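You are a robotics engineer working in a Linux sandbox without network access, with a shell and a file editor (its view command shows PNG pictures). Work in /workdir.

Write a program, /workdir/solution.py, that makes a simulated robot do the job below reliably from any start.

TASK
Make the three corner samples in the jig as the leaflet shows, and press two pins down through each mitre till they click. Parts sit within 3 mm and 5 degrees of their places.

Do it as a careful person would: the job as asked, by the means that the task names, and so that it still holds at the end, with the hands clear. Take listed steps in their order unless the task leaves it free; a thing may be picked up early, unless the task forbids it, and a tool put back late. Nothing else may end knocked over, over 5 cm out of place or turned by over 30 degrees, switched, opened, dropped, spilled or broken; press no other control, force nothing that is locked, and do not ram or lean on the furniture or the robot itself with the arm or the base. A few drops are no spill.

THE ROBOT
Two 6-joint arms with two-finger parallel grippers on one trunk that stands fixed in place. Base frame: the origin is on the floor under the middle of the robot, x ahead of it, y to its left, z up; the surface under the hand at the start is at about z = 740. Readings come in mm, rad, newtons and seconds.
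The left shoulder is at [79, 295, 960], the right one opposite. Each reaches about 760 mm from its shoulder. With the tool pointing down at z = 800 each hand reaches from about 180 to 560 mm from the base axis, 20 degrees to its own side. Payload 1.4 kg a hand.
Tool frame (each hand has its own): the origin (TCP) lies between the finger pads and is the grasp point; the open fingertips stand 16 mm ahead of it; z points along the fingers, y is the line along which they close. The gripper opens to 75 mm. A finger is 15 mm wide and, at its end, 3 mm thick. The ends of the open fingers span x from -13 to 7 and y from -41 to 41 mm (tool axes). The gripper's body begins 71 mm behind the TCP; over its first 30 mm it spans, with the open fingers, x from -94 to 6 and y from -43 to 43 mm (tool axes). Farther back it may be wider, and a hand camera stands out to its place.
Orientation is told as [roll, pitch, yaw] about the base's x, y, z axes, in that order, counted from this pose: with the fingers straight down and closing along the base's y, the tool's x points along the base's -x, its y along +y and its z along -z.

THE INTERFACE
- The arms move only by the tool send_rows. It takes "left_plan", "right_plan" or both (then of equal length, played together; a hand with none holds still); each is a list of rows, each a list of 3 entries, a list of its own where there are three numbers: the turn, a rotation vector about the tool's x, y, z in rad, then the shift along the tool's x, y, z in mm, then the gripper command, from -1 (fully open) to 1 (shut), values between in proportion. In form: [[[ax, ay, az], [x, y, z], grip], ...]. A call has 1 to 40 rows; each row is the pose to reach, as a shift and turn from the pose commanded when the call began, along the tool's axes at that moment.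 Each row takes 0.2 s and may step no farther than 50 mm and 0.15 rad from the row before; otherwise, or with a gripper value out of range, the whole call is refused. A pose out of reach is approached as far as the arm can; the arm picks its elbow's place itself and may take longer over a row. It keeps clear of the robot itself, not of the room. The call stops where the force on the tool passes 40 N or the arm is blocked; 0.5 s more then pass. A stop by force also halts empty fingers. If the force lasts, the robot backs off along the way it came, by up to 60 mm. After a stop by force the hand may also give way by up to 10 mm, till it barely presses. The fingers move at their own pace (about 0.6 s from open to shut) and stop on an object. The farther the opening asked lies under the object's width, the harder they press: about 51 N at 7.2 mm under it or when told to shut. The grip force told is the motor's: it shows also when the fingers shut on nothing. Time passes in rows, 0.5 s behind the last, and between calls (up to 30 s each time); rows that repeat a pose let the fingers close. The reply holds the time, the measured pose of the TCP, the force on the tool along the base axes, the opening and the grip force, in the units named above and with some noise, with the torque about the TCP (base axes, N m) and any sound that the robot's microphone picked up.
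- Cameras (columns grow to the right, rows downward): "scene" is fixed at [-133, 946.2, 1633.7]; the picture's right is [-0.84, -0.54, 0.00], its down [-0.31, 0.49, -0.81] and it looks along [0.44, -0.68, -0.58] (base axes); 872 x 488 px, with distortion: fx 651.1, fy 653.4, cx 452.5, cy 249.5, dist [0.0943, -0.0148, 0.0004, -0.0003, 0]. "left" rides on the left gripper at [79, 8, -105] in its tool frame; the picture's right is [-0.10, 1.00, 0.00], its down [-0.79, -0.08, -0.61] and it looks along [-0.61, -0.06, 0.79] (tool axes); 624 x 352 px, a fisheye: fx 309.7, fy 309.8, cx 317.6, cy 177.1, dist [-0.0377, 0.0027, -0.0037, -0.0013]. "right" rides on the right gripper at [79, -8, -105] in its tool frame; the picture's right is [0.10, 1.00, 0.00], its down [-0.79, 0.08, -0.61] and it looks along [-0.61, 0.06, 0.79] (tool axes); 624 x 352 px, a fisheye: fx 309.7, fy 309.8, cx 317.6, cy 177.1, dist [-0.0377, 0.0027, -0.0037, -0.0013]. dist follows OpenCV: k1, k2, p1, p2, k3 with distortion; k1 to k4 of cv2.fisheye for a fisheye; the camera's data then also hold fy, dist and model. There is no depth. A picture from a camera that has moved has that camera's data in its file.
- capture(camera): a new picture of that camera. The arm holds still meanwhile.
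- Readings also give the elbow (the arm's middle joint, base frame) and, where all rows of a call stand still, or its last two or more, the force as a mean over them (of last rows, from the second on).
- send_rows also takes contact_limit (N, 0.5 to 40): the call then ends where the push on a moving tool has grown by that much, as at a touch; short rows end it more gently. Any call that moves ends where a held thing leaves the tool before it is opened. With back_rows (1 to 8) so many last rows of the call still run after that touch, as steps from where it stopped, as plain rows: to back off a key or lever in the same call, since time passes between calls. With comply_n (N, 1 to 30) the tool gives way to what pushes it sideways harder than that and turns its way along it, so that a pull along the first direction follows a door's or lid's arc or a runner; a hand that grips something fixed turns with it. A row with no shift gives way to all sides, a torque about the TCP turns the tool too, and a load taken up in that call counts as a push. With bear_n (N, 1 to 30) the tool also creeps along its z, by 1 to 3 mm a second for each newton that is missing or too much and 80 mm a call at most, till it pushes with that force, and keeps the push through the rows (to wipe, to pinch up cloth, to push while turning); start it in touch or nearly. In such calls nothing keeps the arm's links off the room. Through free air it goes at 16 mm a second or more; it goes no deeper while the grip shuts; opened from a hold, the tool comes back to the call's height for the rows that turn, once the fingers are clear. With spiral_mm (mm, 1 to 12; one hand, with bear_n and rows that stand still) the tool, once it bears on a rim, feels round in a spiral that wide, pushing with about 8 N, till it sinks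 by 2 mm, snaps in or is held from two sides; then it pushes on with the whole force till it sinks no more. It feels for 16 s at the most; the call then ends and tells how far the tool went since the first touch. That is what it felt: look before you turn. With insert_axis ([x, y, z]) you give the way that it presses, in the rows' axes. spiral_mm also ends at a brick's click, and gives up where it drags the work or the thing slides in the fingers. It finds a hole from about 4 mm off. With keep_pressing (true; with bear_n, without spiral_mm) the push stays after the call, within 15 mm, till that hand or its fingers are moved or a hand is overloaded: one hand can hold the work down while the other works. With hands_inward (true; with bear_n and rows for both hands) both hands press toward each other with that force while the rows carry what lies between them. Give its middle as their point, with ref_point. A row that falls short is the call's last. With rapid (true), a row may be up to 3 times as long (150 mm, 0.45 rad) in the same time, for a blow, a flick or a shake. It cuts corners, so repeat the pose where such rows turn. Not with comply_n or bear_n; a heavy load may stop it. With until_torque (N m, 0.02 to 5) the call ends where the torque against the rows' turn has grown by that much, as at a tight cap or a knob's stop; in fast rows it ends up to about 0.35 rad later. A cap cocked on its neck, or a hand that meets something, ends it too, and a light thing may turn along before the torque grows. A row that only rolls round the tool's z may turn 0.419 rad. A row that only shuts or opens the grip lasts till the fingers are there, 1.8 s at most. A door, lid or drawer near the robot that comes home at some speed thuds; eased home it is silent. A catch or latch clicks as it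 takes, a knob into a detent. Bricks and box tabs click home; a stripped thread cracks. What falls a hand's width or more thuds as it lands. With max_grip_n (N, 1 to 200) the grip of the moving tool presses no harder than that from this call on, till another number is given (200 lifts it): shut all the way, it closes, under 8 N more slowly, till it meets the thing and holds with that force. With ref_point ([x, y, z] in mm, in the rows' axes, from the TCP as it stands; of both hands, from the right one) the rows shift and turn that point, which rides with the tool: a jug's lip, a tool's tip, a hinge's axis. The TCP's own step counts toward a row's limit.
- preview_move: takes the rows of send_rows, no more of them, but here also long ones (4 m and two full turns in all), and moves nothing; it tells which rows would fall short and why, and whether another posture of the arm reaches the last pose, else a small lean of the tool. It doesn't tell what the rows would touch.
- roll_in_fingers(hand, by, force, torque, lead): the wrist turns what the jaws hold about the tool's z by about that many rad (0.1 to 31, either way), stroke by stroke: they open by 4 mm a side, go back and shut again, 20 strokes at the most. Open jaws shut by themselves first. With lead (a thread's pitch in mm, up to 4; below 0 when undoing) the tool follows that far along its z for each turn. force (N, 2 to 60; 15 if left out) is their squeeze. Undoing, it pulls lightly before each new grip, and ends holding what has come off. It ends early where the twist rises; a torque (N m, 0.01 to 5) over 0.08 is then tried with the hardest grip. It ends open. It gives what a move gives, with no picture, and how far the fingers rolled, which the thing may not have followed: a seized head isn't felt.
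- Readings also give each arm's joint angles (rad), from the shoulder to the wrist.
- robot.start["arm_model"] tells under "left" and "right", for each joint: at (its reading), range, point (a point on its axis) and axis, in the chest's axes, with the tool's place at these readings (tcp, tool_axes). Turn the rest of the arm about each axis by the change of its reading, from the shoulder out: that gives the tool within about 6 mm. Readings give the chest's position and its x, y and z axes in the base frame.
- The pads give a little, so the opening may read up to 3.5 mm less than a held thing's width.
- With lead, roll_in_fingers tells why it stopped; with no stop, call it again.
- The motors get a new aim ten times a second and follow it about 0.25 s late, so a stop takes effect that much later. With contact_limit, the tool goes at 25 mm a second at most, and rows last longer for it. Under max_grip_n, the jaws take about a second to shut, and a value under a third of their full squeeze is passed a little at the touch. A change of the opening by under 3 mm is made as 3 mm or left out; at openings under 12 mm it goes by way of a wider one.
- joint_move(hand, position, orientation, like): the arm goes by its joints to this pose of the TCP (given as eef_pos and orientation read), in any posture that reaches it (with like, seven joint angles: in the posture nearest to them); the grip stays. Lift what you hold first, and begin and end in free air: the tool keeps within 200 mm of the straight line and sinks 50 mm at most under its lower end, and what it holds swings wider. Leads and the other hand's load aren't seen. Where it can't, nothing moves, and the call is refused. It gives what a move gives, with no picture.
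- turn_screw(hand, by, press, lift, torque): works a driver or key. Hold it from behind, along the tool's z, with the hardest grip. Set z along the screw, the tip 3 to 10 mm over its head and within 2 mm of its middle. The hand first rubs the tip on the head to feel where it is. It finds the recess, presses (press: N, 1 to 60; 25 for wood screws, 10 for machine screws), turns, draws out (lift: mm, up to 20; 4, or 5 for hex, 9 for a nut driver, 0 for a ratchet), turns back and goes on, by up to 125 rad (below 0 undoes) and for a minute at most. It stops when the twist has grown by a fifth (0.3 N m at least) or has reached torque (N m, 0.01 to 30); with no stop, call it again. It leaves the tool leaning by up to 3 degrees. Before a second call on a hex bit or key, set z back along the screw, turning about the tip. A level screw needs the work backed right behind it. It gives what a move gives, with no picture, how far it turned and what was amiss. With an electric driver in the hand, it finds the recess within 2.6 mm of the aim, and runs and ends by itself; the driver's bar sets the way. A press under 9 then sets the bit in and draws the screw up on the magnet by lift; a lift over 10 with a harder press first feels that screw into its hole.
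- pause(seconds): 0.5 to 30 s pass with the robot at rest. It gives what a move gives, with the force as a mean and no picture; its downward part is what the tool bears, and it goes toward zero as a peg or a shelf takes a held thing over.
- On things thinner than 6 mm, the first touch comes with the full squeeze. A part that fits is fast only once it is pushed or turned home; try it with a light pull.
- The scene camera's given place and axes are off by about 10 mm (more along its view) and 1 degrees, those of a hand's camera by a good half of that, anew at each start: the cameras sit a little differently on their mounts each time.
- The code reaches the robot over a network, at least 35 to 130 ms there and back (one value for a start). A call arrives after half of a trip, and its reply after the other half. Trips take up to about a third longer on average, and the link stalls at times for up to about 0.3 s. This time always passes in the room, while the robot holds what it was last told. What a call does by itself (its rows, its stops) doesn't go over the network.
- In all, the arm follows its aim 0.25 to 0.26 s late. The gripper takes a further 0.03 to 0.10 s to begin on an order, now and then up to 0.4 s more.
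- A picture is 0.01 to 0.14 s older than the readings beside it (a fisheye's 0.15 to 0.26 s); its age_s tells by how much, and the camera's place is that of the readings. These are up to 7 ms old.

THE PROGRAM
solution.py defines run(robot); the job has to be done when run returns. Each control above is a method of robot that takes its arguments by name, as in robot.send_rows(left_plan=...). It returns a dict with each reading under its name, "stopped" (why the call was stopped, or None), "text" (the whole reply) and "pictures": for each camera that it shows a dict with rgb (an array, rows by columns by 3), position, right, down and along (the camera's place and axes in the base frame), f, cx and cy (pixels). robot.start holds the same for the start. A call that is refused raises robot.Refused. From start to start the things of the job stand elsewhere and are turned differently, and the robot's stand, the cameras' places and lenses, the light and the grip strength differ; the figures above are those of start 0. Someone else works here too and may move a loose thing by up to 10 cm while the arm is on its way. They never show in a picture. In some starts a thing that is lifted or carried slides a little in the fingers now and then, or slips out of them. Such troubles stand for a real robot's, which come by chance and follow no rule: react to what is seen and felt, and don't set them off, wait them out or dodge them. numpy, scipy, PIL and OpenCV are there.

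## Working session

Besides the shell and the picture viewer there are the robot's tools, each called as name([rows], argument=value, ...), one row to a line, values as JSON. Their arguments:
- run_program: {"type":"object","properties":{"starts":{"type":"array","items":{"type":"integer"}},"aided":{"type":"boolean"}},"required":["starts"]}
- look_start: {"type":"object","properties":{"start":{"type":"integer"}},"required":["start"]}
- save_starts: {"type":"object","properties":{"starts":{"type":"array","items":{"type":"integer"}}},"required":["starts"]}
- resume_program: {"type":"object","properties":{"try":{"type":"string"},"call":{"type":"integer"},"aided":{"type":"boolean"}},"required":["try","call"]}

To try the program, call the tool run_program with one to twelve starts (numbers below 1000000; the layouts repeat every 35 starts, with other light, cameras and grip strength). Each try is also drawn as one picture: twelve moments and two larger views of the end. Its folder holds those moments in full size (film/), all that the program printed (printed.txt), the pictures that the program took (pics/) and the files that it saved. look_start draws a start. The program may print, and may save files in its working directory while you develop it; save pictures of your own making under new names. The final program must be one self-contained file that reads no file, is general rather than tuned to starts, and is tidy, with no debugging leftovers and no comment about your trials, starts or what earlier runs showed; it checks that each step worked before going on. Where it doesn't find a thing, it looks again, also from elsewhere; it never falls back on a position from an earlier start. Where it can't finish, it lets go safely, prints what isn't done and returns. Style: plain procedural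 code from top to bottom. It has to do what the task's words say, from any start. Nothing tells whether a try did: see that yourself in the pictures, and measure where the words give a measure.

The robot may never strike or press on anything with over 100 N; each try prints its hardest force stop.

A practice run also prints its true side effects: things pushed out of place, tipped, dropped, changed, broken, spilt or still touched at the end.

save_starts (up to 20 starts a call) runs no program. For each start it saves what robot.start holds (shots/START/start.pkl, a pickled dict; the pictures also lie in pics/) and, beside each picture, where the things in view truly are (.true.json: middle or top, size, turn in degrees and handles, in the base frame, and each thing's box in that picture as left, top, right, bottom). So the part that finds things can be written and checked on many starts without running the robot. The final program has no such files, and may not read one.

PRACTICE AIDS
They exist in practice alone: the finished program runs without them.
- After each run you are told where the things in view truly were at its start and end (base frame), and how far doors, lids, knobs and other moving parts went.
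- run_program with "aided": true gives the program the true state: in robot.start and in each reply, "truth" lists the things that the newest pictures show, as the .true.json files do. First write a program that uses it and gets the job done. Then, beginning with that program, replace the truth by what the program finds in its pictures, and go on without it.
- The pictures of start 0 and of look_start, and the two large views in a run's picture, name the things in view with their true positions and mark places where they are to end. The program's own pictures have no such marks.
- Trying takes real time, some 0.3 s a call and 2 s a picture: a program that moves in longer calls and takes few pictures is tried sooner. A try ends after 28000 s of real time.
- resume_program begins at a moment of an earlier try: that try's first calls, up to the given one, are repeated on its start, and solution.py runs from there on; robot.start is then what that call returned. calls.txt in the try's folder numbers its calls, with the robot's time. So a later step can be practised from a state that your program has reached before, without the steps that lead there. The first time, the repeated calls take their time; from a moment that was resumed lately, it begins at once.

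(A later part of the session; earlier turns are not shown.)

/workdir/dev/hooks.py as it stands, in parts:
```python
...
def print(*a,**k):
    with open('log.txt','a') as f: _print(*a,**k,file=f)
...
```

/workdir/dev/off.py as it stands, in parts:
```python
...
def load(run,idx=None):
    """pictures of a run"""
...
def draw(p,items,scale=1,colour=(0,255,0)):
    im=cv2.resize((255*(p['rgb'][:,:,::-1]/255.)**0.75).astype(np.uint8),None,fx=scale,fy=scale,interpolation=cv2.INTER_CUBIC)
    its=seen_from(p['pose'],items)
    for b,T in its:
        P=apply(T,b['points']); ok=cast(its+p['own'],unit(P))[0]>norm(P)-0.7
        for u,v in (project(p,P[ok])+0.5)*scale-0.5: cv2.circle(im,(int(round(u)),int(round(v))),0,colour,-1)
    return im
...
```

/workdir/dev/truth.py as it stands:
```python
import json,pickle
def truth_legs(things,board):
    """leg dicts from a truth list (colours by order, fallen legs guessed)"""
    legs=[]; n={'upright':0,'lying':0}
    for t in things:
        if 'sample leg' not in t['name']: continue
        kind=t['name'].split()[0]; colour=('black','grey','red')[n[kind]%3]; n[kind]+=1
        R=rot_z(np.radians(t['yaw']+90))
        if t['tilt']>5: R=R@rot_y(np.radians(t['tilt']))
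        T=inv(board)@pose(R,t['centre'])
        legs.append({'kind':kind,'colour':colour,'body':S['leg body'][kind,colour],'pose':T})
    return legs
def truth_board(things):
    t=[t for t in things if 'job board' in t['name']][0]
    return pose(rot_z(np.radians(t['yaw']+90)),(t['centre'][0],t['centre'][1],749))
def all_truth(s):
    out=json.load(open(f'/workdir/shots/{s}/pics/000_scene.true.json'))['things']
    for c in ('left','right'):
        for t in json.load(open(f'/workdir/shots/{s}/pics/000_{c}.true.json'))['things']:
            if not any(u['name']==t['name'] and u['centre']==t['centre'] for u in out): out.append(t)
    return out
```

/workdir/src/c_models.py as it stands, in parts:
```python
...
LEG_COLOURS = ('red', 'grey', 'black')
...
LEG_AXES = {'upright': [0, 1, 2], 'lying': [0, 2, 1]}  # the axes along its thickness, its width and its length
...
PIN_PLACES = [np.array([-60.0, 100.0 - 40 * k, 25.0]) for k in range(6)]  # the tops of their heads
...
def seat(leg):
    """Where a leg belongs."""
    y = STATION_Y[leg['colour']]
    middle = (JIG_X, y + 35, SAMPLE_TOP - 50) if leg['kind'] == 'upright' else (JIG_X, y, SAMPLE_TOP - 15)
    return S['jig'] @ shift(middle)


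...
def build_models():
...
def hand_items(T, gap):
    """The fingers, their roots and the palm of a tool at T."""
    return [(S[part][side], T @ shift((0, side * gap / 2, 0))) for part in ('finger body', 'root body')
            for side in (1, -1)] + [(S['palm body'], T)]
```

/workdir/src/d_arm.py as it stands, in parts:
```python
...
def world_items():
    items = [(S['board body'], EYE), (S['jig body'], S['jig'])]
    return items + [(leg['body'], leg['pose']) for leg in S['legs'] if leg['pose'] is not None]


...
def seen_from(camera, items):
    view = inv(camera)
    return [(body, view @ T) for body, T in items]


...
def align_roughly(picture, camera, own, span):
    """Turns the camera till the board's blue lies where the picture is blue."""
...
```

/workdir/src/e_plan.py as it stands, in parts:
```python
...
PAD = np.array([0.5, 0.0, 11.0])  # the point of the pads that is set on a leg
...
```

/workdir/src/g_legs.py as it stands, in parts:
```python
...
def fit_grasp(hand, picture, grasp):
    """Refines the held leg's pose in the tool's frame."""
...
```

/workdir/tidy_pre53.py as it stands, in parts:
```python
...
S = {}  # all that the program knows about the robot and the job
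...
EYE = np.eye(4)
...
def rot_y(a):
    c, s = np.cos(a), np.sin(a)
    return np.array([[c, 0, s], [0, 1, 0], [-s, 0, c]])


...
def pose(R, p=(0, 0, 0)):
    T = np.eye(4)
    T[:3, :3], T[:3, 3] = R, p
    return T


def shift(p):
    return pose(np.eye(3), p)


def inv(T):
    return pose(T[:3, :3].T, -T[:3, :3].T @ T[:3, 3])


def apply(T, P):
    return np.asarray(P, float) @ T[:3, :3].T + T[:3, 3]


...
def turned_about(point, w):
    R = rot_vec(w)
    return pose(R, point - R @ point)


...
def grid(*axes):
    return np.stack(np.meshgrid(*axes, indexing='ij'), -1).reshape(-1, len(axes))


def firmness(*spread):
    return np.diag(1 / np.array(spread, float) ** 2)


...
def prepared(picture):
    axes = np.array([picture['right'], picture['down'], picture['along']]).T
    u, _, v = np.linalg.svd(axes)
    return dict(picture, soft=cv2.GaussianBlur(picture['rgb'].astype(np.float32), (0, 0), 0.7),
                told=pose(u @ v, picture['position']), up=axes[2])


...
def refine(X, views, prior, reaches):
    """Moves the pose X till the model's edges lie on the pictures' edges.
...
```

View /workdir/tmp/sheet.png

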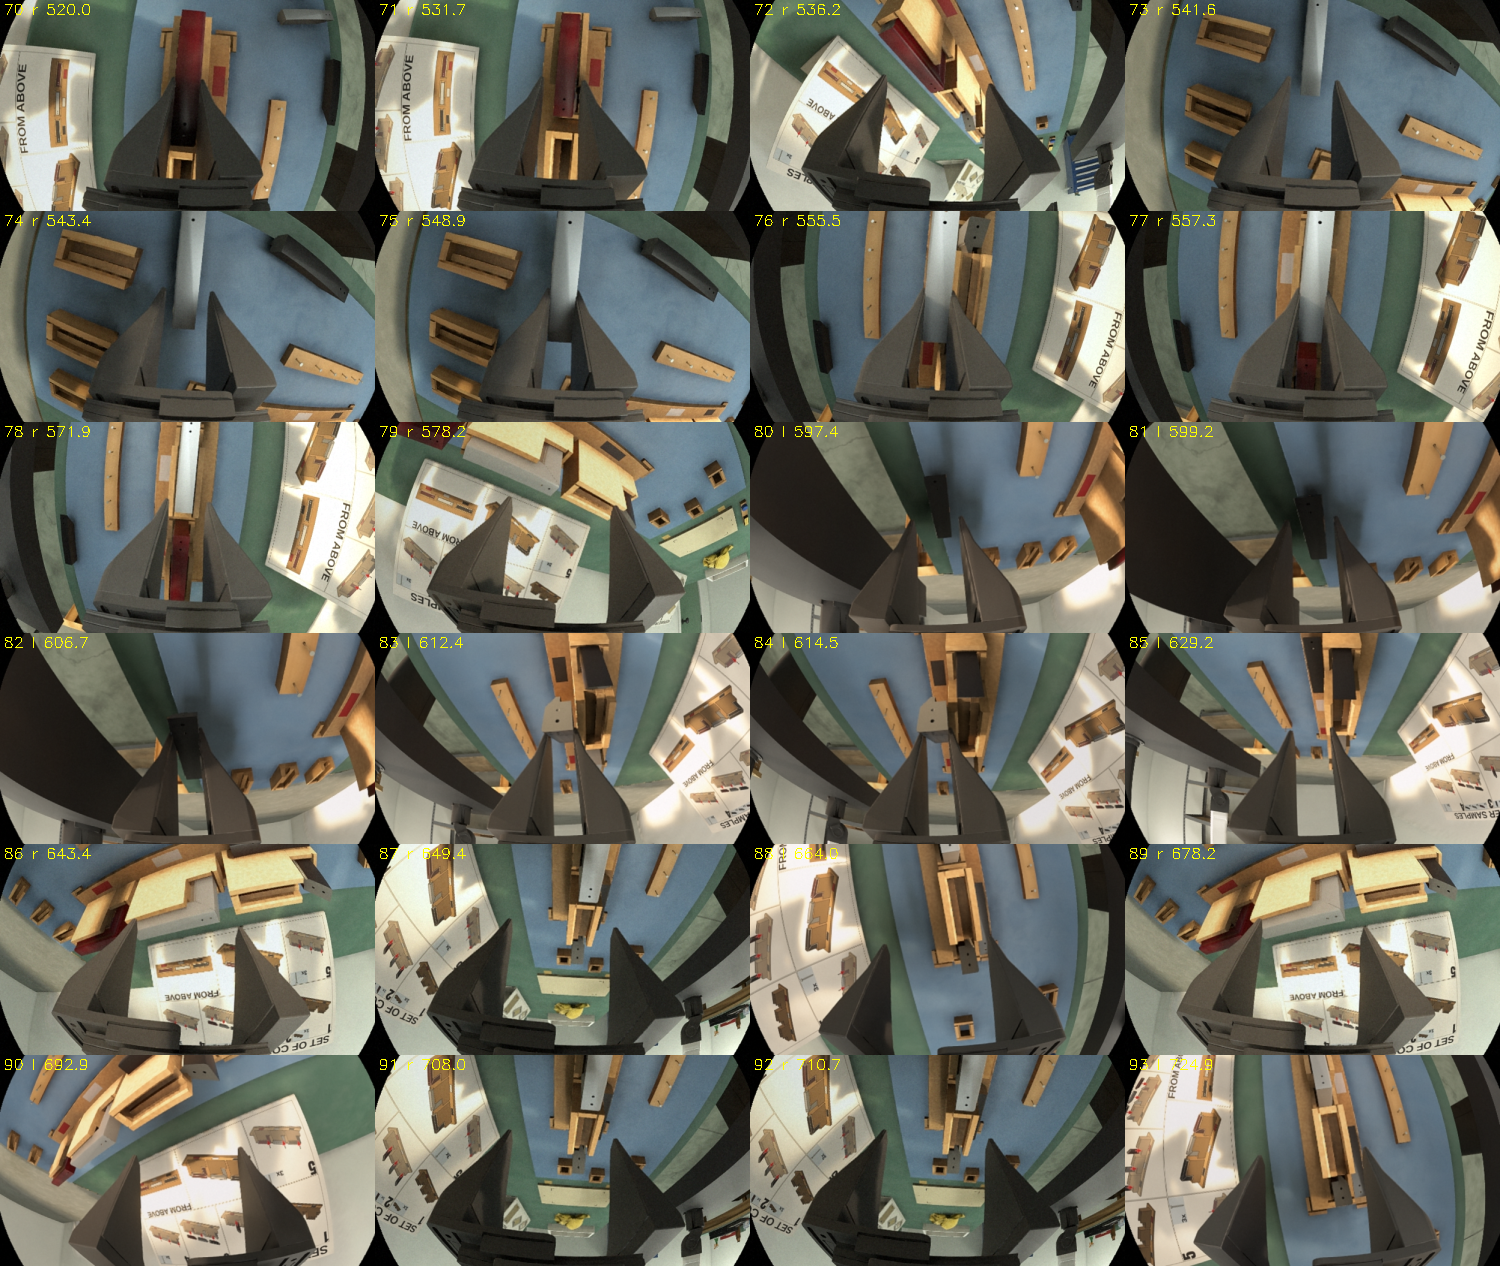

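```bash
cd /workdir && cat src/f_find.py; sed -n 28,72p src/c_models.py
```

```text
# ---------------------------------------------------------------- choosing views

TABLE_SPOTS = grid(np.arange(-200, 241, 40), np.arange(-460, 501, 40), [10])
JIG_BOX = np.array([[JIG_X - 18, -185, 0], [JIG_X + 18, 185, CHANNEL_RIM]])


def viewpoints(hand):
    """Postures high over the table from which the hand may look: joint angles, and the camera's poses."""
    turns = [tool_pose((0, 0, 0), *turn) for turn in grid(np.arange(-1.5, 1.6, 0.5), [-0.7, -0.35, 0, 0.35])]
    places = grid(np.arange(-330, 101, 60), np.arange(-40, 501, 90) * SIDE[hand], [170, 240, 310])
    tools = (np.array([shift(place) for place in places])[:, None] @ turns).reshape(-1, 4, 4)
    q, cameras = inverse(hand, S['board'] @ tools), tools @ S[hand]['mount']
    ahead = np.minimum((S['board'] @ tools)[:, 0, 3], (S['board'] @ cameras)[:, 0, 3])
    keep = (joint_margins(q).min(1) > 0.2) & (posture_cost(q) < 0.8) & (ahead > 190)
    return q[keep], cameras[keep]


def sight(hand, cameras, spots, near):
    """How well each camera pose shows each spot, from 0 to 1, and the ways from the spots to the cameras."""
    arm = S[hand]
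    ways = cameras[:, None, :3, 3] - spots + 1e-6
    uv = project(arm['lens'], -ways @ cameras[:, :3, :3])
    walls = (JIG_BOX[:, None, None] - spots) / ways
    hidden = np.maximum(walls.min(0).max(2), 0) < walls.max(0).min(2)
    return sample(arm['open view'], uv / 4) * ~hidden * np.minimum(near / norm(ways), 1) ** 2, unit(ways)


def open_view(hand):
    """A small map of the picture: 1 where the open hand leaves the view free, fading to 0 at the borders."""
    arm = S[hand]
    uv = grid(np.arange(0, 352, 4.0), np.arange(0, 624, 4.0))[:, ::-1]
    own = cast(seen_from(arm['mount'], hand_items(EYE, 75)), pixel_rays(arm['lens'], uv))[1] >= 0
    free = (in_frame(arm['lens'], uv) & ~own).reshape(88, 156).astype(np.uint8)
    free[-1] = 0
    return np.minimum(cv2.distanceTransform(free, cv2.DIST_L2, 3) / 7, 1)


def look_for(spots, near, pictures, views=None):
    """Takes the picture that adds most to what the pictures so far show of the spots, from high up or from given views."""
    choices = []
    for hand, (q, cameras) in (views or {hand: viewpoints(hand) for hand in HANDS}).items():
        gain, ways = sight(hand, cameras, spots, near)
        gain /= np.sqrt(gain.mean(0) + 0.02)
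        for picture in pictures:
            had, way = sight(picture['hand'], picture['pose'][None], spots, near)
            gain *= (1 - 0.55 * had) * (1 - np.minimum(2.5 * had, 0.9) * np.exp(-(norm(ways - way) / 0.4) ** 2))
            same = (norm(cameras[:, :3, 3] - picture['pose'][:3, 3]) < 45) & (cameras[:, :3, 2] @ picture['pose'][:3, 2] > 0.975)
            gain[same] *= 0.1
        marks = sight(hand, cameras, grid([-100, 0], np.arange(-300, 301, 100), [10]), 330)[0].sum(1)
        gain = gain.sum(1) * np.minimum(0.3 + marks / 4, 1) / (1 + 0.05 * norm(q - S[hand]['q']))
        choices.append((gain.max(), hand, q[gain.argmax()]))
    _, hand, q = max(choices)
    park(OTHER[hand])
    rise(hand)
    S[hand]['opening'] = 75.0
    travel(hand, q)
    pictures.append(look(hand))


# ---------------------------------------------------------------- finding the legs

# A shade is a pixel's lightness, redness and blueness, as logarithms counted from the board's blue: middle and spread.
SHADES = {'blue': ((-0.1, 0, 0), (0.35, 0.04, 0.035)), 'green': ((-0.25, -0.03, -0.27), (0.35, 0.05, 0.045)),
          'wood': ((-0.3, 0.41, -0.49), (0.7, 0.07, 0.08)), 'paper': ((0.4, 0.2, -0.24), (0.2, 0.07, 0.08)),
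          'dark': ((-1.3, 0.17, -0.14), (0.4, 0.12, 0.08)), 'grey': ((-0.4, 0.15, -0.15), (0.4, 0.06, 0.06)),
          'red': ((-1.0, 0.6, -0.08), (0.5, 0.2, 0.1)), 'mirrored blue': ((-0.6, 0.08, -0.045), (0.3, 0.035, 0.03)),
          'glint': ((0.2, 0.12, -0.11), (0.25, 0.05, 0.04)), 'sunlit grey': ((0.0, 0.21, -0.22), (0.13, 0.04, 0.04))}
VOXEL = 5.0
VOLUME_LOW, VOLUME_SHAPE = np.array([-220.0, -480.0, -12.0]), (99, 209, 24)
LEG_SPOTS = np.array([(v, w, a) for v in (-6.5, 0, 6.5) for w in (-10, -3, 5, 12.5) for a in np.arange(-47, 50, 8.5)
                      if a < w + 33 and (w > -9 or v == 0)])  # inside an upright leg
LIKE_UPRIGHT = {'upright': EYE, 'lying': pose(rot_z(np.pi) @ rot_x(np.pi / 2))}  # gives either kind the same outline
RESTS = [(np.eye(3), 50), (rot_x(np.pi / 2), 15), (rot_x(-np.pi / 2), 15), (rot_y(np.pi / 2), 9), (rot_y(-np.pi / 2), 9)]


def likeness(shades, name):
    middle, spread = SHADES[name]
    return (1 + (((shades - middle) / spread) ** 2).sum(-1) / 6) ** -4


def weigh_pixels(picture):
    """Adds half-size maps to a located picture: its shades, the known scene's distance, and votes for or against a leg."""
    uv = grid(np.arange(0, 352, 2.0), np.arange(0, 624, 2.0))[:, ::-1]
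    rays = pixel_rays(picture, uv)
    distance, _, material, _ = cast(seen_from(picture['pose'], world_items()) + picture['own'], rays)
    distance = np.where(in_frame(picture, uv), np.minimum(distance, 2000), 0).reshape(176, 312).astype(np.float32)
    blue, green, wood, hand, unknown = [material.reshape(176, 312) == MATERIAL[name] for name in ('blue', 'green', 'wood', 'hand', 'unknown')]
    logs = np.log(picture['soft'][::2, ::2] + 8)
    if blue.sum() > 500:
        S[picture['hand']]['blue'] = np.median(logs[blue], 0)
    shades = ((logs - S[picture['hand']]['blue']) @ [[1 / 3, 1, 0], [1 / 3, -1, -1], [1 / 3, 0, 1]]).astype(np.float32)
    x, y, _ = apply(picture['pose'], rays * distance.reshape(-1, 1)).T.reshape(3, 176, 312)
    paper = likeness(shades, 'paper') * (unknown | green & ((x > 200) | (y > 430)))
    table = likeness(shades, 'blue') + likeness(shades, 'green') + paper
    leg = np.max([likeness(shades, name) for name in ('dark', 'grey', 'red', 'mirrored blue', 'glint', 'sunlit grey')], 0)
    around = gaussian_filter(1.0 * (distance > 0) * ~hand * (table + 0.03 > leg), 12) / (gaussian_filter(1.0 * (distance > 0) * ~hand, 12) + 1e-3)
    stray = np.select([blue | wood, green | unknown], [0.0, np.clip(1.4 - 2 * around, 0.1, 1)], 1.0)
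    scene = table + cv2.dilate(wood * 1.0, np.ones((3, 3))) * likeness(shades, 'wood')
    scene += cv2.dilate(stray, np.ones((3, 3))) * leg
    picture.update(shades=shades, votes=((leg - scene) / (leg + scene + 0.02)).astype(np.float32),
                   depth=cv2.erode(distance, np.ones((3, 3))))


def find_leaflet(pictures):
    """Places the leaflet's stand where no picture shows the table's green."""
    cells, green = grid(np.arange(150, 330, 2.0), np.arange(-400, 400, 2.0), [-9]), []
    for picture in pictures:
        P = apply(inv(picture['pose']), cells)
        uv = project(picture, P)
        shown = in_frame(picture, uv) & (sample(picture['depth'], uv / 2) > 0.93 * norm(P)) & (norm(P) < 600)
        green.append(shown * (2.0 * (likeness(sample(picture['shades'], uv / 2), 'green') > 0.15) - 1) * (300 / norm(P)) ** 2)
    green = np.tanh(2 * np.sum(green, 0)).reshape(90, 400).astype(np.float32)
    spots = grid(np.arange(-15, 40, 3.0), np.arange(-237, 238, 6.0))
    due = np.where((spots[:, 0] > -1) & (np.abs(spots[:, 1]) < 210), -1, 1) * np.where(np.abs(spots[:, 0]) < 16, 1, 0.4)
    best = np.array([225.0, 0.0, 0.0])
    for reach in ((48, 140, 0.28), (8, 20, 0.05)):
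        tries = best + grid(*[np.linspace(-r, r, 15) for r in reach])
        best = tries[np.argmax([sample(green, ((spots @ rot_z(-yaw)[:2, :2] + (x - 150, y + 400)) / 2)[:, ::-1]) @ due for x, y, yaw in tries])]
    S['leaflet'] = pose(rot_z(best[2]), (best[0], best[1], 0))


def leg_volume(pictures):
    """For each voxel over the table: up to 1 where all views show a leg, below 0 where any shows the bare scene."""
    centres = VOLUME_LOW + VOXEL * grid(*map(np.arange, VOLUME_SHAPE))
    votes, voters = np.zeros(len(centres)), np.full(len(centres), 0.8)
    for picture in pictures:
        P = apply(inv(picture['pose']), centres)
        uv = project(picture, P)
        vote, depth = sample(np.dstack([picture['votes'], picture['depth']]), uv / 2).T
        vote *= in_frame(picture, uv) * (norm(P) < depth + 8) * np.minimum(350 / norm(P), 1) ** 2
        votes, voters = votes + np.where(vote < 0, 2 * vote, vote), voters + np.abs(vote)
    volume = np.maximum(votes / voters, -0.4)
    volume[depths(S['leaflet body']['planes'], apply(inv(S['leaflet']), centres))[:, 0] < 0] = -0.3
    for body in (S['board body'], S['jig body']):
        for low, high in zip(body['low'], body['high']):
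            volume[((centres > low + 1) & (centres < high - 1)).all(1)] = -0.6
    return volume.reshape(VOLUME_SHAPE), centres


def on_board(p):
    return (np.abs(p[..., :2]) < (164.5, 429.6)).all(-1)


def best_fill(volume, R, p, height=None):
    """Breeds poses of the leg's shape till it fills the voted voxels best. With a height, it rests on the board or the table."""
    random = np.random.default_rng(0)
    for spread in np.geomspace(1, 0.1, 10):
        if height:
            p = np.c_[p[:, :2], height - 9.0 * ~on_board(p)]
        spots = (LEG_SPOTS @ R.transpose(0, 2, 1) + p[:, None] - VOLUME_LOW) / VOXEL
        full = map_coordinates(volume, np.moveaxis(spots, -1, 0), order=1, cval=-0.4).mean(1)
        best, parents = pose(R[full.argmax()], p[full.argmax()]), np.resize(np.argsort(-full)[:15], 240)
        steps = random.normal(size=(240, 6)) * [5, 5, 8, 0.12, 0.12, 0.5] * spread * (np.arange(240) >= 15)[:, None]
        steps = steps.reshape(-1, 2, 3) @ R[parents].transpose(0, 2, 1)
        R, p = Rotation.from_rotvec(steps[:, 1] * (UP if height else 1)).as_matrix() @ R[parents], p[parents] + steps[:, 0]
    return {'pose': best, 'full': full.max() - 0.08 * (not height), 'rests': bool(height)}


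def leg_shapes(volume, seed):
    """The ways in which a leg's shape may fill the voted voxels round a seed: resting on any side, or leaning."""
    yaws, alongs = grid(np.arange(0, np.pi, 0.1), np.arange(-36, 37, 12)).T
    turns, shapes = Rotation.from_rotvec(np.outer(yaws, UP)).as_matrix(), []
    for R, height in RESTS:
        shapes.append(best_fill(volume, turns @ R, seed + alongs[:, None] * (turns @ R)[..., 2], height))
        T = shapes[-1]['pose']
        shapes.append(best_fill(volume, (rot_z(np.pi) @ T[:3, :3])[None], T[None, :3, 3], height))
    R = Rotation.random(2240, random_state=0).as_matrix()
    free = best_fill(volume, R, seed + np.tile(alongs, 10)[:, None] * R[..., 2])
    if max(shape['full'] for shape in shapes) < free['full'] + 0.1 * ~on_board(seed):
        shapes += [dict(free, pose=free['pose'] @ np.diag(flip)) for flip in grid(*[(1, -1)] * 3, [1]) if flip.prod() > 0]
    shapes.sort(key=lambda shape: -shape['full'])
    shapes = [shape for shape in shapes[:10] if shape['full'] > shapes[0]['full'] - 0.2]
    standing = [shape for shape in shapes if shape['rests'] and shape['pose'][2, 2] > 0.5][:1]
    return shapes + [dict(shape, pose=shape['pose'] @ pose(rot_z(k * np.pi / 4))) for shape in standing for k in (1, 2, 3, 5, 6, 7)]


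def covered(body, T, picture):
    """The votes, shades and materials of the pixels where a body at T would show, their areas and how they face up."""
    T = inv(picture['pose']) @ T
    outline = project(picture, apply(T, body['frame'])) / 2
    low, high = np.clip([outline.min(0), outline.max(0) + 1], 0, (312, 176)).astype(int)
    u, v = grid(*map(np.arange, low, high)).T
    distance, _, material, normal = cast([(body, T)], pixel_rays(picture, 2 * np.c_[u, v]))
    shown = distance < picture['depth'][v, u] + 8
    return {'votes': picture['votes'][v, u][shown], 'shades': picture['shades'][v, u][shown], 'material': material[shown],
            'area': (np.minimum(distance[shown], 330) * 2 / picture['f']) ** 2, 'facing': normal[shown] @ picture['pose'][2, :3]}


def colour_misfits(parts):
    """How far the covered pixels are from each colour of leg."""
    sides = np.vstack([np.c_[part['shades'], part['facing']][(part['material'] != MATERIAL['cut']) & (part['votes'] > -0.3)]
                       for part in parts] + [[-0.9, 0.2, 0, 0]])
    light, red = np.median(sides[:, 0] - 0.55 * np.maximum(sides[:, 3], 0)), np.percentile(sides[:, 1], (50, 65, 80)).mean()
    return {'red': np.hypot(max(light + 1.1 - 3 * max(red - 0.32, 0), 0) / 0.3, max(0.32 - red, 0) / 0.06),
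            'grey': np.hypot(max(-0.7 - light, 0) / 0.25, max(red - 0.19, 0) / 0.06),
            'black': np.hypot(max(light + 1.2, 0) / 0.25, max(red - 0.2, 0) / 0.06)}


def at_rest(T, near=2.5):
    """The pose with its small tilt taken out and set on the board or the table, if it is near to that."""
    k = np.abs(T[2, :3]).argmax()
    flat = pose(rot_vec(np.cross(T[:3, k] * np.sign(T[2, k]), UP)) @ T[:3, :3], T[:3, 3])
    flat[2, 3] = min((50, 15, 9), key=lambda height: abs(height - 9 * ~on_board(T[:3, 3]) - T[2, 3])) - 9 * ~on_board(T[:3, 3])
    return flat if abs(T[2, k]) > 0.997 and -near < flat[2, 3] - T[2, 3] < 6 else T


def sunk(outline):
    """How deep a leg with this outline would lie in the board or its fittings."""
    return max(-depths(S['board body']['planes'], apply(outline, S['leg body']['upright', 'grey']['frame'][::3])).min(), 0)


def laid_down(outline):
    """A level outline set on the board or the table, and moved aside as far as the fittings ask."""
    lowest = apply(outline, S['leg body']['upright', 'grey']['frame'])[:, 2].min() + 9 * ~on_board(outline[:3, 3])
    aside = np.cross(outline[:3, 2], UP)
    return min([shift(way * aside - lowest * UP) @ outline for way in (0, -3, 3, -6, 6, -9, 9)], key=lambda T: max(sunk(T), 1.5))


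def judge_leg(kind, colour, outline, rests, pictures, reaches):
    """Fits a leg with about this outline to the pictures' edges, and rates the fit."""
    leg = {'body': S['leg body'][kind, colour]}
    spread = (5, 5, 0.3, 0.01, 0.01, 0.2) if rests and on_board(outline[:3, 3]) else (5, 5, 4, 0.12, 0.12, 0.2)
    fit = fit_leg(leg, outline @ LIKE_UPRIGHT[kind], pictures, spread, reaches)
    fit['score'] *= fit['due'] / (fit['due'] + 10)
    parts = [covered(leg['body'], fit['pose'], picture) for picture in pictures]
    cover = np.mean([part['votes'] @ part['area'] for part in parts]) / 2000
    outline = fit['pose'] @ inv(LIKE_UPRIGHT[kind])
    return dict(fit, kind=kind, rests=rests, outline=outline, parts=parts, cover=cover,
                worth=fit['score'] + 0.5 * cover + 0.1 * (fit['pose'][2, 2] > 0.9) - 0.04 * max(sunk(outline) - 2.5, 0))


def unlike(fit, other):
    return norm(offset(fit['outline'], other['outline']) / np.repeat([6, 0.3], 3)) > 1


def read_leg(shapes, pictures):
    """The best fit of either kind among the shapes, its lead over other outlines, and the misfit of each colour."""
    parts = [covered(S['leg body']['upright', 'grey'], shapes[0]['pose'], picture) for picture in pictures]
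    shown = np.array([np.sqrt(len(part['area']) * part['area'].sum()) for part in parts])
    best = [k for k in np.argsort(-shown)[:5] if shown[k] >= 0.25 * shown.max()]
    pictures, misfits = [pictures[k] for k in best], colour_misfits([parts[k] for k in best])
    colour, fits, outlines = min(misfits, key=misfits.get), [], []
    for shape in shapes:
        kinds = [kind for kind in LEG_AXES if (shape['pose'] @ LIKE_UPRIGHT[kind])[2, 2] > 0.9] or LEG_AXES
        lifts = (0, 8) if shape['rests'] and not on_board(shape['pose'][:3, 3]) else (0,)
        fits += [judge_leg(kind, colour, shift(lift * UP) @ shape['pose'], shape['rests'], pictures, (10, 5))
                 for kind in kinds for lift in lifts]
    for fit in sorted(fits, key=lambda fit: -fit['worth']):
        if all(unlike(fit, other) for other in outlines):
            outlines.append(fit)
    fits = [judge_leg(kind, colour, fit['outline'], fit['rests'], pictures, (5, 3)) for fit in outlines[:3] for kind in LEG_AXES]
    fits.sort(key=lambda fit: -fit['worth'])
    return {'best': fits[0], 'lead': fits[0]['worth'] - max([fit['worth'] for fit in fits if unlike(fit, fits[0])], default=0),
            'misfits': colour_misfits(fits[0]['parts']), 'views': len(pictures), **{fit['kind']: fit for fit in fits[::-1]}}


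def reread_leg(reading, pictures):
    """Tries harder on a doubtful reading: the leg may lean on something, rolled any way about its length."""
    random, T = np.random.default_rng(0), reading['best']['outline']
    outlines = [T @ pose(rot_z(roll) @ rot_x(flip), along * UP)
                for roll, flip, along in grid(np.arange(12) * np.pi / 6, (0, np.pi), (-10, 0, 10))]
    if abs(T[2, 2]) < 0.15:
        outlines = [laid_down(outline) for outline in outlines]
    for _ in range(3):
        other = read_leg([{'pose': outline, 'rests': False} for outline in [reading['best']['outline']] + outlines], pictures)
        if other['best']['worth'] < reading['best']['worth'] + 0.03:
            break
        reading = other
        outlines = [other['best']['outline'] @ twist(x) for x in random.normal(size=(12, 6)) * [2, 2, 5, 0.05, 0.05, 0.2]]
    return reading


def leg_readings(pictures, count):
    """So many things in the pictures that might be legs and are not yet known."""
    for picture in pictures:
        weigh_pixels(picture)
    (volume, centres), readings = leg_volume(pictures), []
    for _ in range(count):
        seed = centres[(gaussian_filter(volume, 1.3) - 0.7 * gaussian_filter(volume, 4)).argmax()]
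        shapes = leg_shapes(volume, seed)
        if shapes[0]['full'] > 0:
            readings.append(read_leg(shapes, pictures))
        T = readings[-1]['best']['outline'] if shapes[0]['full'] > 0 else shapes[0]['pose']
        volume.ravel()[(np.abs((centres - T[:3, 3]) @ T[:3, :3]) < [15, 20, 56]).all(1) | (norm(centres - seed) < 18)] = -0.4
    readings.sort(key=lambda reading: 0.08 * min(reading['misfits'][leg['colour']] for leg in missing_legs()) - reading['best']['worth'])
    return [reread_leg(reading, pictures) if k < count - 2 and reading['best']['score'] < 0.33 and reading['best']['cover'] > 0.1
            else reading for k, reading in enumerate(readings)]


def name_legs(readings, strictness):
    """Gives the missing legs the poses of those readings that leave no doubt, the clearest first. Gives the other readings."""
    while missing_legs():
        known = np.array([leg['pose'][:3, 3] for leg in S['legs'] if leg['pose'] is not None]).reshape(-1, 3)
        readings = [reading for reading in readings if (norm(known - reading['best']['pose'][:3, 3]) > 17).all()]
        clearest = 0.06 * strictness, None, None
        for reading in readings:
            worths = [reading[leg['kind']]['worth'] - 0.08 * reading['misfits'][leg['colour']] for leg in missing_legs()]
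            leg, (second, first) = missing_legs()[np.argmax(worths)], np.sort(worths + [0])[-2:]
            fit = reading[leg['kind']]
            sharp = fit['score'] + 0.12 * (1 - strictness) * min(fit['cover'], 0.8) > 0.28
            clear = sharp and fit['cover'] > 0.06 and fit['worth'] + 0.08 * fit['rests'] > 0.5 + 0.12 * strictness
            coloured = reading['misfits'][leg['colour']] < 3 - 1.7 * strictness
            shaped = reading['best']['worth'] - fit['worth'] < 0.2 - 0.15 * strictness and reading['lead'] >= 0.06 * strictness
            if clear and coloured and shaped and reading['views'] > 1 and first - second > clearest[0]:
                clearest = first - second, leg, fit
        if clearest[1] is None:
            break
        clearest[1]['pose'] = at_rest(clearest[2]['pose'])
    return readings


def find_legs(pictures):
    """Finds the missing legs in these pictures and in as many more as that takes."""
    for strictness in (1, 1, 0.7, 0.5, 0.2, 0, 0):
        doubtful = name_legs(leg_readings(pictures, len(missing_legs()) + 3), strictness)
        note(' found', strictness, DEV['n'], 'missing', [(leg['kind'], leg['colour']) for leg in missing_legs()])
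        if not missing_legs():
            break
        for reading in doubtful[:len(missing_legs())]:
            for _ in range(2 if reading['best']['score'] > 0.2 else 1):
                look_for(apply(reading['best']['outline'], LEG_SPOTS[::20]), 200, pictures)
        if strictness < 1 or len(doubtful) < len(missing_legs()):
            for _ in range(2):
                look_for(TABLE_SPOTS, 350, pictures)
    S['seeking'] = False


def survey():
    """Looks over the whole table with both hands and finds the six legs."""
    pictures = []
    for hand in HANDS:
        jump(hand, parked(hand))
    for hand in HANDS:
        for _ in range(6):
            look_for(TABLE_SPOTS[TABLE_SPOTS[:, 1] * SIDE[hand] > -70], 350, pictures, {hand: viewpoints(hand)})
            weigh_pixels(pictures[-1])
    find_leaflet(pictures)
    find_legs(pictures)


def find_again(leg):
    """Looks for a missing leg, first round the place where it was last seen."""
    pictures, spots, S['seeking'] = [], TABLE_SPOTS, True
    if leg['last seen'] is not None:
        spots = spots[np.argsort(norm((spots - leg['last seen'])[:, :2]))[:45]]
    for _ in range(4):
        look_for(spots, 280, pictures)
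    find_legs(pictures)
    for x, y in ((-90, 300), (-5, 370), (80, 335)):
        for s in (1, -1):
            wood += [wall(0, x - 17.4, x + 17.4, y + 15.1 * s, y + 23.1 * s, 0, 21.8),
                     wall(1, y - 15.1, y + 15.1, x + 9.4 * s, x + 17.4 * s, 0, 21.8),
                     wall(1, -368.2, -290.5, x + 0.4 + 9.4 * s, x + 0.4 + 17.4 * s, 0, 24.7)]
        wood += [wall(0, x - 9, x + 9.8, -360.2, -368.2, 0, 24.7), box(x - 9, x + 9.8, -360.2, -290.5, 0, 7.1),
                 box(x + 2.3, x + 9.8, -360.2, -290.5, 7.1, 13.4)]
    flat = [(box(-164.5, 164.5, -429.6, 429.6, -9, 0), 'blue'), (box(-215, 420, -440, 440, -40, -9), 'green')]
    return make_body(flat + [(corners, 'wood') for corners in wood])


def jig_body():
    x, half, outer = JIG_X, 9.43, 17.4
    wood, patches = [box(15.5, 104.7, -194.9, 194.9, 0, 11.4)], []
    for colour, y in STATION_Y.items():
        wood += [wall(0, x - outer, x + outer, y + 50.3, y + 58.2, 11.4, POCKET_RIM),
                 box(x - outer, x + outer, y - 57.9, y + 19.7, 11.4, 81.4),
                 box(x + 1.95, x + half, y - 50, y + 19.7, 81.4, 87.3),
                 wall(0, x - half, x + half, y - 50, y - 57.9, 81.4, CHANNEL_RIM)]
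        for s in (1, -1):
            wood += [wall(1, y + 19.7, y + 50.3, x + half * s, x + outer * s, 11.4, POCKET_RIM),
                     wall(1, y - 57.9, y + 19.7, x + half * s, x + outer * s, 81.4, CHANNEL_RIM)]
        patches.append((box(20.5, 36.5, y - 25, y + 15, 11.4, 11.7), 'black' if colour == 'black' else colour + ' patch'))
    return make_body([(corners, 'wood') for corners in wood] + patches)


def leg_body(kind, colour):
    """A leg about its middle, with the axes that it has in the jig."""
    order = LEG_AXES[kind]
    profile = ([(0, 0), (23.8, 0), (23.8, 15.4), (20.7, 17.7), (0, 17.7)],
               [(23.8, 8), (29.8, 8), (29.8, 11), (23.8, 15.4)])  # (from the outer face, from the back)
    body = make_body([(np.array([(9 - v, 15 - u, a) for u, v in part for a in (-50, 50 - u)])[:, order], colour)
                      for part in profile], step=2.5)
    back, outer, end = np.moveaxis(body['planes'][:, :, order], -1, 0)
    if colour == 'red':
        body['material'][(back > 0.9) | (outer < -0.9)] = MATERIAL['brown']
    body['material'][0, (back[0] < -0.7) & (outer[0] < -0.4)] = MATERIAL[BEADS[colour]]
    body['material'][np.abs(end) > 0.5] = MATERIAL['cut']
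    return body


def station_legs(colour):
    return [leg for leg in S['legs'] if leg['colour'] == colour]
```

```bash
cd /workdir && cat > t164.py <<'EOF'
exec(open('/workdir/dev/off.py').read())
from PIL import Image
build_models(); S.update(jig=EYE,pins=list(PIN_PLACES),leaflet=shift((215,0,0)),failed=[])
S['legs']=[{'kind':k,'colour':c,'body':S['leg body'][k,c],'pose':None} for k in LEG_AXES for c in LEG_COLOURS]
for l in S['legs'][:5]: l['pose']=seat(l)
leg=S['legs'][5]; hand='left'
fs=[f for f in sorted(glob.glob('runs/057_start3029/pics/*.json'),key=lambda f:int(f.split('/')[-1].split('_')[0]))]
def pic(f):
    j=json.load(open(f)); j['rgb']=np.array(Image.open(f[:-4]+'png').convert('RGB')); return prepared(j)
first=pic([f for f in fs if f.endswith('000_left.json')][0]); fs=[f for f in fs if not f.split('/')[-1].startswith('000')]
s=1; A=np.array([[-0.10*s,1,0],[-0.79,-0.08*s,-0.61],[-0.61,-0.06*s,0.79]]).T; u,_,v=np.linalg.svd(A); M0=pose(u@v,(79,8*s,-105))
M=max([refine(shift(st)@M0,lambda m:[(first,seen_from(m,hand_items(EYE,75)),(0,1))],firmness(3.5,3.5,6.5,0.006,0.006,0.006),(30,16,8,4,3)) for st in grid([0,-6,6],[0,-5,5],[0])],key=lambda f:f['score'])['pose']
B=pose(np.eye(3),(380,-82,749)); ims=[]; S['left']=arm=dict(mount=M,gap=17,holds=leg)
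for k in (82,83,84):
    p=pic(fs[k]); own=seen_from(M,hand_items(EYE,17)); cam=align_roughly(p,inv(B)@p['told'],own,0.15)
    fit=refine(cam,lambda T:[(p,seen_from(T,world_items())+own,(0,1))],firmness(15,15,15,0.05,0.05,0.05),(20,10,6,3)); p['pose']=fit['pose']; p['own']=own; T=p['pose']@inv(M)
    print(k,fs[k],'%.2f'%fit['score'],T[:3,3],'z',T[:3,2],'y',T[:3,1])
    res=[]
    for sgn in (1,):
      for turn in np.arange(-0.4,1.7,0.15):
        for al in (20,28,36):
          for up in (2,9):
            # mitred end toward the camera, leg's x along the pads' axis
            R0=np.array([[0,-1,0],[1,0,0],[0,0,1.]]) ; R0=np.array([[0,1,0],[1,0,0],[0,0,-1.]])
            G=shift(PAD)@pose(rot_y(-turn)@R0)@shift((0,-al,-up))
            f=fit_grasp(hand,p,G); res.append((f['score'],f['due'],turn,al,up,f['pose']))
    res.sort(key=lambda r:-r[0])
    for r in res[:4]: print('   %.2f %d turn %.2f'%r[:3],r[3:5],'pad in leg',apply(inv(r[5]),PAD),'leg y in tool',r[5][:3,1],'in world',(T@r[5])[:3,1])
    ims.append(draw(p,[(leg['body'],T@res[0][5])],3)[150:800,700:1200])
cv2.imwrite('tmp/sheet.png',np.hstack(ims))
EOF
timeout 550 python t164.py; sed -n 325,352p runs/057_start3029/calls.txt | tr '\n' ';'
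```

```text
82 runs/057_start3029/pics/374_left.json 0.62 [-150.93 -109.93   59.58] z [-0.04 -0.33 -0.94] y [ 1.   -0.06 -0.02]
   0.45 60 turn -0.40 (20, 9) pad in leg [-0.44 19.95 10.93] leg y in tool [ 0.94  0.   -0.34] in world [0.06 1.   0.01]
   0.38 58 turn -0.40 (28, 9) pad in leg [-0.05 26.63 11.99] leg y in tool [ 0.93  0.   -0.36] in world [0.06 1.   0.02]
   0.34 29 turn 0.65 (36, 9) pad in leg [ 0.17 34.54  9.29] leg y in tool [ 0.79 -0.    0.61] in world [ 0.01  0.54 -0.84]
   0.32 47 turn -0.25 (20, 9) pad in leg [-0.16 19.99 12.25] leg y in tool [ 0.96 -0.01 -0.28] in world [ 0.05  1.   -0.06]
83 runs/057_start3029/pics/377_left.json 0.61 [ 30.8  150.97 144.87] z [ 0.   -0.34 -0.94] y [ 1.   -0.    0.01]
   0.36 42 turn 0.80 (20, 9) pad in leg [ 0.22 22.76 11.12] leg y in tool [ 0.7  -0.01  0.71] in world [-0.01  0.42 -0.91]
   0.35 49 turn 0.95 (20, 9) pad in leg [ 0.16 21.28 11.89] leg y in tool [ 0.6  -0.02  0.8 ] in world [-0.01  0.3  -0.95]
   0.34 33 turn 0.65 (28, 9) pad in leg [ 0.27 28.68  8.84] leg y in tool [ 0.8  -0.01  0.6 ] in world [-0.    0.55 -0.83]
   0.33 37 turn 0.80 (28, 9) pad in leg [ 0.24 28.56 10.5 ] leg y in tool [ 0.7  -0.01  0.71] in world [-0.01  0.43 -0.9 ]
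84 runs/057_start3029/pics/379_left.json 0.61 [ 37.58 151.41 137.27] z [-0.08 -0.33 -0.94] y [ 1.   -0.   -0.08]
   0.34 41 turn 0.80 (20, 9) pad in leg [ 0.06 22.68 11.29] leg y in tool [ 0.7  -0.01  0.71] in world [-0.08  0.42 -0.9 ]
   0.32 33 turn 0.65 (20, 9) pad in leg [ 0.09 23.63  9.44] leg y in tool [ 0.8 -0.   0.6] in world [-0.07  0.56 -0.83]
   0.31 46 turn 0.95 (20, 9) pad in leg [-0.04 21.24 11.88] leg y in tool [ 0.6  -0.02  0.8 ] in world [-0.09  0.3  -0.95]
   0.30 74 turn 1.70 (36, 2) pad in leg [ 0.32 33.48  5.91] leg y in tool [-0.16 -0.01  0.99] in world [-0.08 -0.48 -0.87]
325 599.0 s send_rows;326 599.2 s capture;327 600.2 s send_rows;328 601.7 s send_rows;329 602.6 s send_rows;330 603.5 s send_rows;331 605.1 s send_rows;332 606.5 s send_rows;333 606.7 s capture;334 611.4 s send_rows;335 612.2 s joint_move;336 612.4 s capture;337 614.4 s send_rows;338 614.5 s capture;339 616.7 s send_rows;340 617.5 s send_rows;341 618.3 s send_rows;342 619.2 s send_rows;343 620.0 s send_rows;344 620.9 s send_rows;345 621.7 s send_rows;346 622.5 s send_rows;347 623.4 s send_rows;348 624.8 s send_rows;349 625.6 s send_rows;350 627.3 s send_rows;351 629.1 s send_rows;352 629.2 s capture;
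```

View /workdir/tmp/sheet.png

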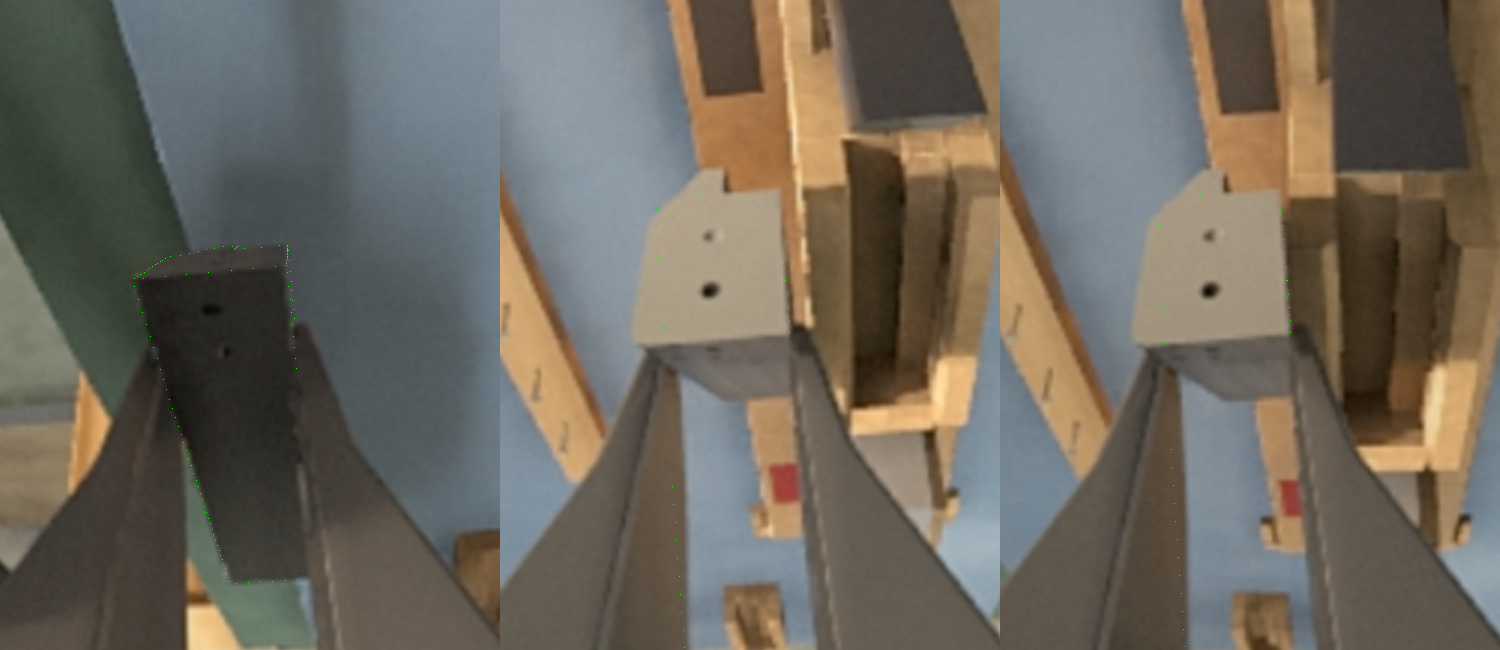

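```bash
cd /workdir && sed -i 's/np.arange(-0.4,1.7,0.15)/np.arange(-1.9,0,0.15)/; s/for al in (20,28,36)/for al in (20,28)/; s/for up in (2,9)/for up in (11,)/' t164.py && cat >> t164.py <<'EOF'
pickle.dump((M,p,res[0][5]),open('tmp/pivot.pkl','wb'))
G=shift(PAD)@pose(rot_y(0.35)@R0)@shift((0,-20,-11))
print('narrow',[round(fit_grasp(hand,p,shift((x,0,z))@turned_about(PAD,(0,t,0))@G)['score'],2) for x,z,t in grid([-8,0,8],[-4,5],[-0.2,0,0.2])],'own',fit_grasp(hand,p,G)['score'])
EOF
timeout 500 python t164.py; grep -h "^  grasp" runs/055_*/log.txt runs/053_*/log.txt | awk '{print $3}' | sort -n | awk '{a[NR]=$1} END{print NR,"grasp scores:",a[1],a[2],a[3],a[5],a[10],a[20],a[int(NR/2)],a[NR]}'; grep -n "def destination" -A32 src/e_plan.py; grep -n "^PAD\|def grasps\|GRASP" src/*.py
```

```text
82 runs/057_start3029/pics/374_left.json 0.62 [-150.93 -109.93   59.58] z [-0.04 -0.33 -0.94] y [ 1.   -0.06 -0.02]
   0.44 59 turn -0.40 (20, 11) pad in leg [-0.4  20.17 11.1 ] leg y in tool [ 0.94  0.   -0.34] in world [0.06 1.   0.01]
   0.41 56 turn -0.25 (20, 11) pad in leg [-0.26 20.81 11.84] leg y in tool [ 0.94  0.   -0.33] in world [ 0.06  1.   -0.  ]
   0.38 58 turn -0.40 (28, 11) pad in leg [ 0.04 27.09 12.36] leg y in tool [ 0.93  0.   -0.36] in world [0.06 1.   0.02]
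   0.35 63 turn -0.25 (28, 11) pad in leg [ 0.48 27.01 14.74] leg y in tool [ 0.97 -0.02 -0.25] in world [ 0.04  1.   -0.08]
83 runs/057_start3029/pics/377_left.json 0.61 [ 30.8  150.97 144.87] z [ 0.   -0.34 -0.94] y [ 1.   -0.    0.01]
   0.30 51 turn -0.85 (20, 11) pad in leg [ 0.12 17.8  15.38] leg y in tool [ 0.65 -0.   -0.76] in world [-0.    0.87  0.49]
   0.24 67 turn -0.70 (20, 11) pad in leg [-0.1  17.6  12.49] leg y in tool [ 0.77 -0.01 -0.64] in world [-0.01  0.94  0.34]
   0.20 60 turn -1.30 (20, 11) pad in leg [ 0.03 19.36  9.77] leg y in tool [ 0.32  0.   -0.95] in world [-0.    0.62  0.79]
   0.20 58 turn -1.15 (20, 11) pad in leg [ 0.03 19.89 11.89] leg y in tool [ 0.43  0.   -0.9 ] in world [-0.    0.71  0.71]
84 runs/057_start3029/pics/379_left.json 0.61 [ 37.58 151.41 137.27] z [-0.08 -0.33 -0.94] y [ 1.   -0.   -0.08]
   0.29 47 turn -0.85 (20, 11) pad in leg [-0.06 17.17 15.71] leg y in tool [ 0.66  0.   -0.75] in world [0.04 0.87 0.49]
   0.19 52 turn -0.70 (20, 11) pad in leg [ 0.07 17.53 12.92] leg y in tool [ 0.76  0.   -0.65] in world [0.03 0.93 0.36]
   0.18 64 turn -0.55 (20, 11) pad in leg [ 0.54 19.2   9.53] leg y in tool [ 0.83  0.   -0.55] in world [0.02 0.97 0.24]
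   0.16 63 turn -0.40 (28, 11) pad in leg [ 0.35 29.51  9.95] leg y in tool [ 0.91 -0.   -0.41] in world [0.   1.   0.08]
narrow [np.float64(0.03), np.float64(0.18), np.float64(0.1), np.float64(0.08), np.float64(0.15), np.float64(0.17), np.float64(0.06), np.float64(0.1), np.float64(0.15), np.float64(0.08), np.float64(0.06), np.float64(0.13), np.float64(0.09), np.float64(0.07), np.float64(0.1), np.float64(0.09), np.float64(0.12), np.float64(0.18)] own 0.06202951159375195
769 grasp scores: 0.09 0.11 0.12 0.13 0.15 0.26 0.48 0.82
315:def destination(hand, wanted):
316-    """The wanted place if the leg, as it now sits in the fingers, can be put there; else the best other one, if any."""
317-    arm, leg, world = S[hand], S[hand]['holds'], obstacles()
318-    grasp = {'pose': inv(arm['grasp'])[None], 'width': np.array([arm['width']]), 'cost': np.zeros(1)}
319-
320-    def cost(place):
321-        return true_cost(world, place, hand, place['pose'] @ grasp['pose'][0], arm['width'], -1.5)
322-
323-    if wanted and cost(wanted) < np.inf:
324-        return wanted
325-    note('  other destination')
326-    places = seat_places(leg) * bool(wanted and 'seat' in wanted)
327-    places += [dict(place, cost=place['cost'] + 20) for place in resting_places(leg, world, (tool_now(hand) @ arm['grasp'])[:3, :3])]
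328-    rough = [rough_costs(place, grasp)[HANDS.index(hand)] for place in places]
329-    return next((places[k] for k in np.argsort(rough) if rough[k] < np.inf and cost(places[k]) < np.inf), None)
330-
331-
332-# ---------------------------------------------------------------- getting about
333-
334-def travel(hand, q):
335-    """Goes to joint angles on a way that is clear of things. After a stop, the arm first regains its bearings."""
336-    arm = S[hand]
337-    if arm['stopped']:
338-        follow(hand, between(hand, arm['q'], raised(hand, arm['q'], 60), 20))
339-        rest(hand)
340-    went = follow(hand, route(hand, q))
341-    rest(hand)
342-    return went
343-
344-
345-def move_to(hand, T):
346-    q = joints_for(hand, T)
347-    return q is not None and travel(hand, q)
src/e_plan.py:88:PAD = np.array([0.5, 0.0, 11.0])  # the point of the pads that is set on a leg
```

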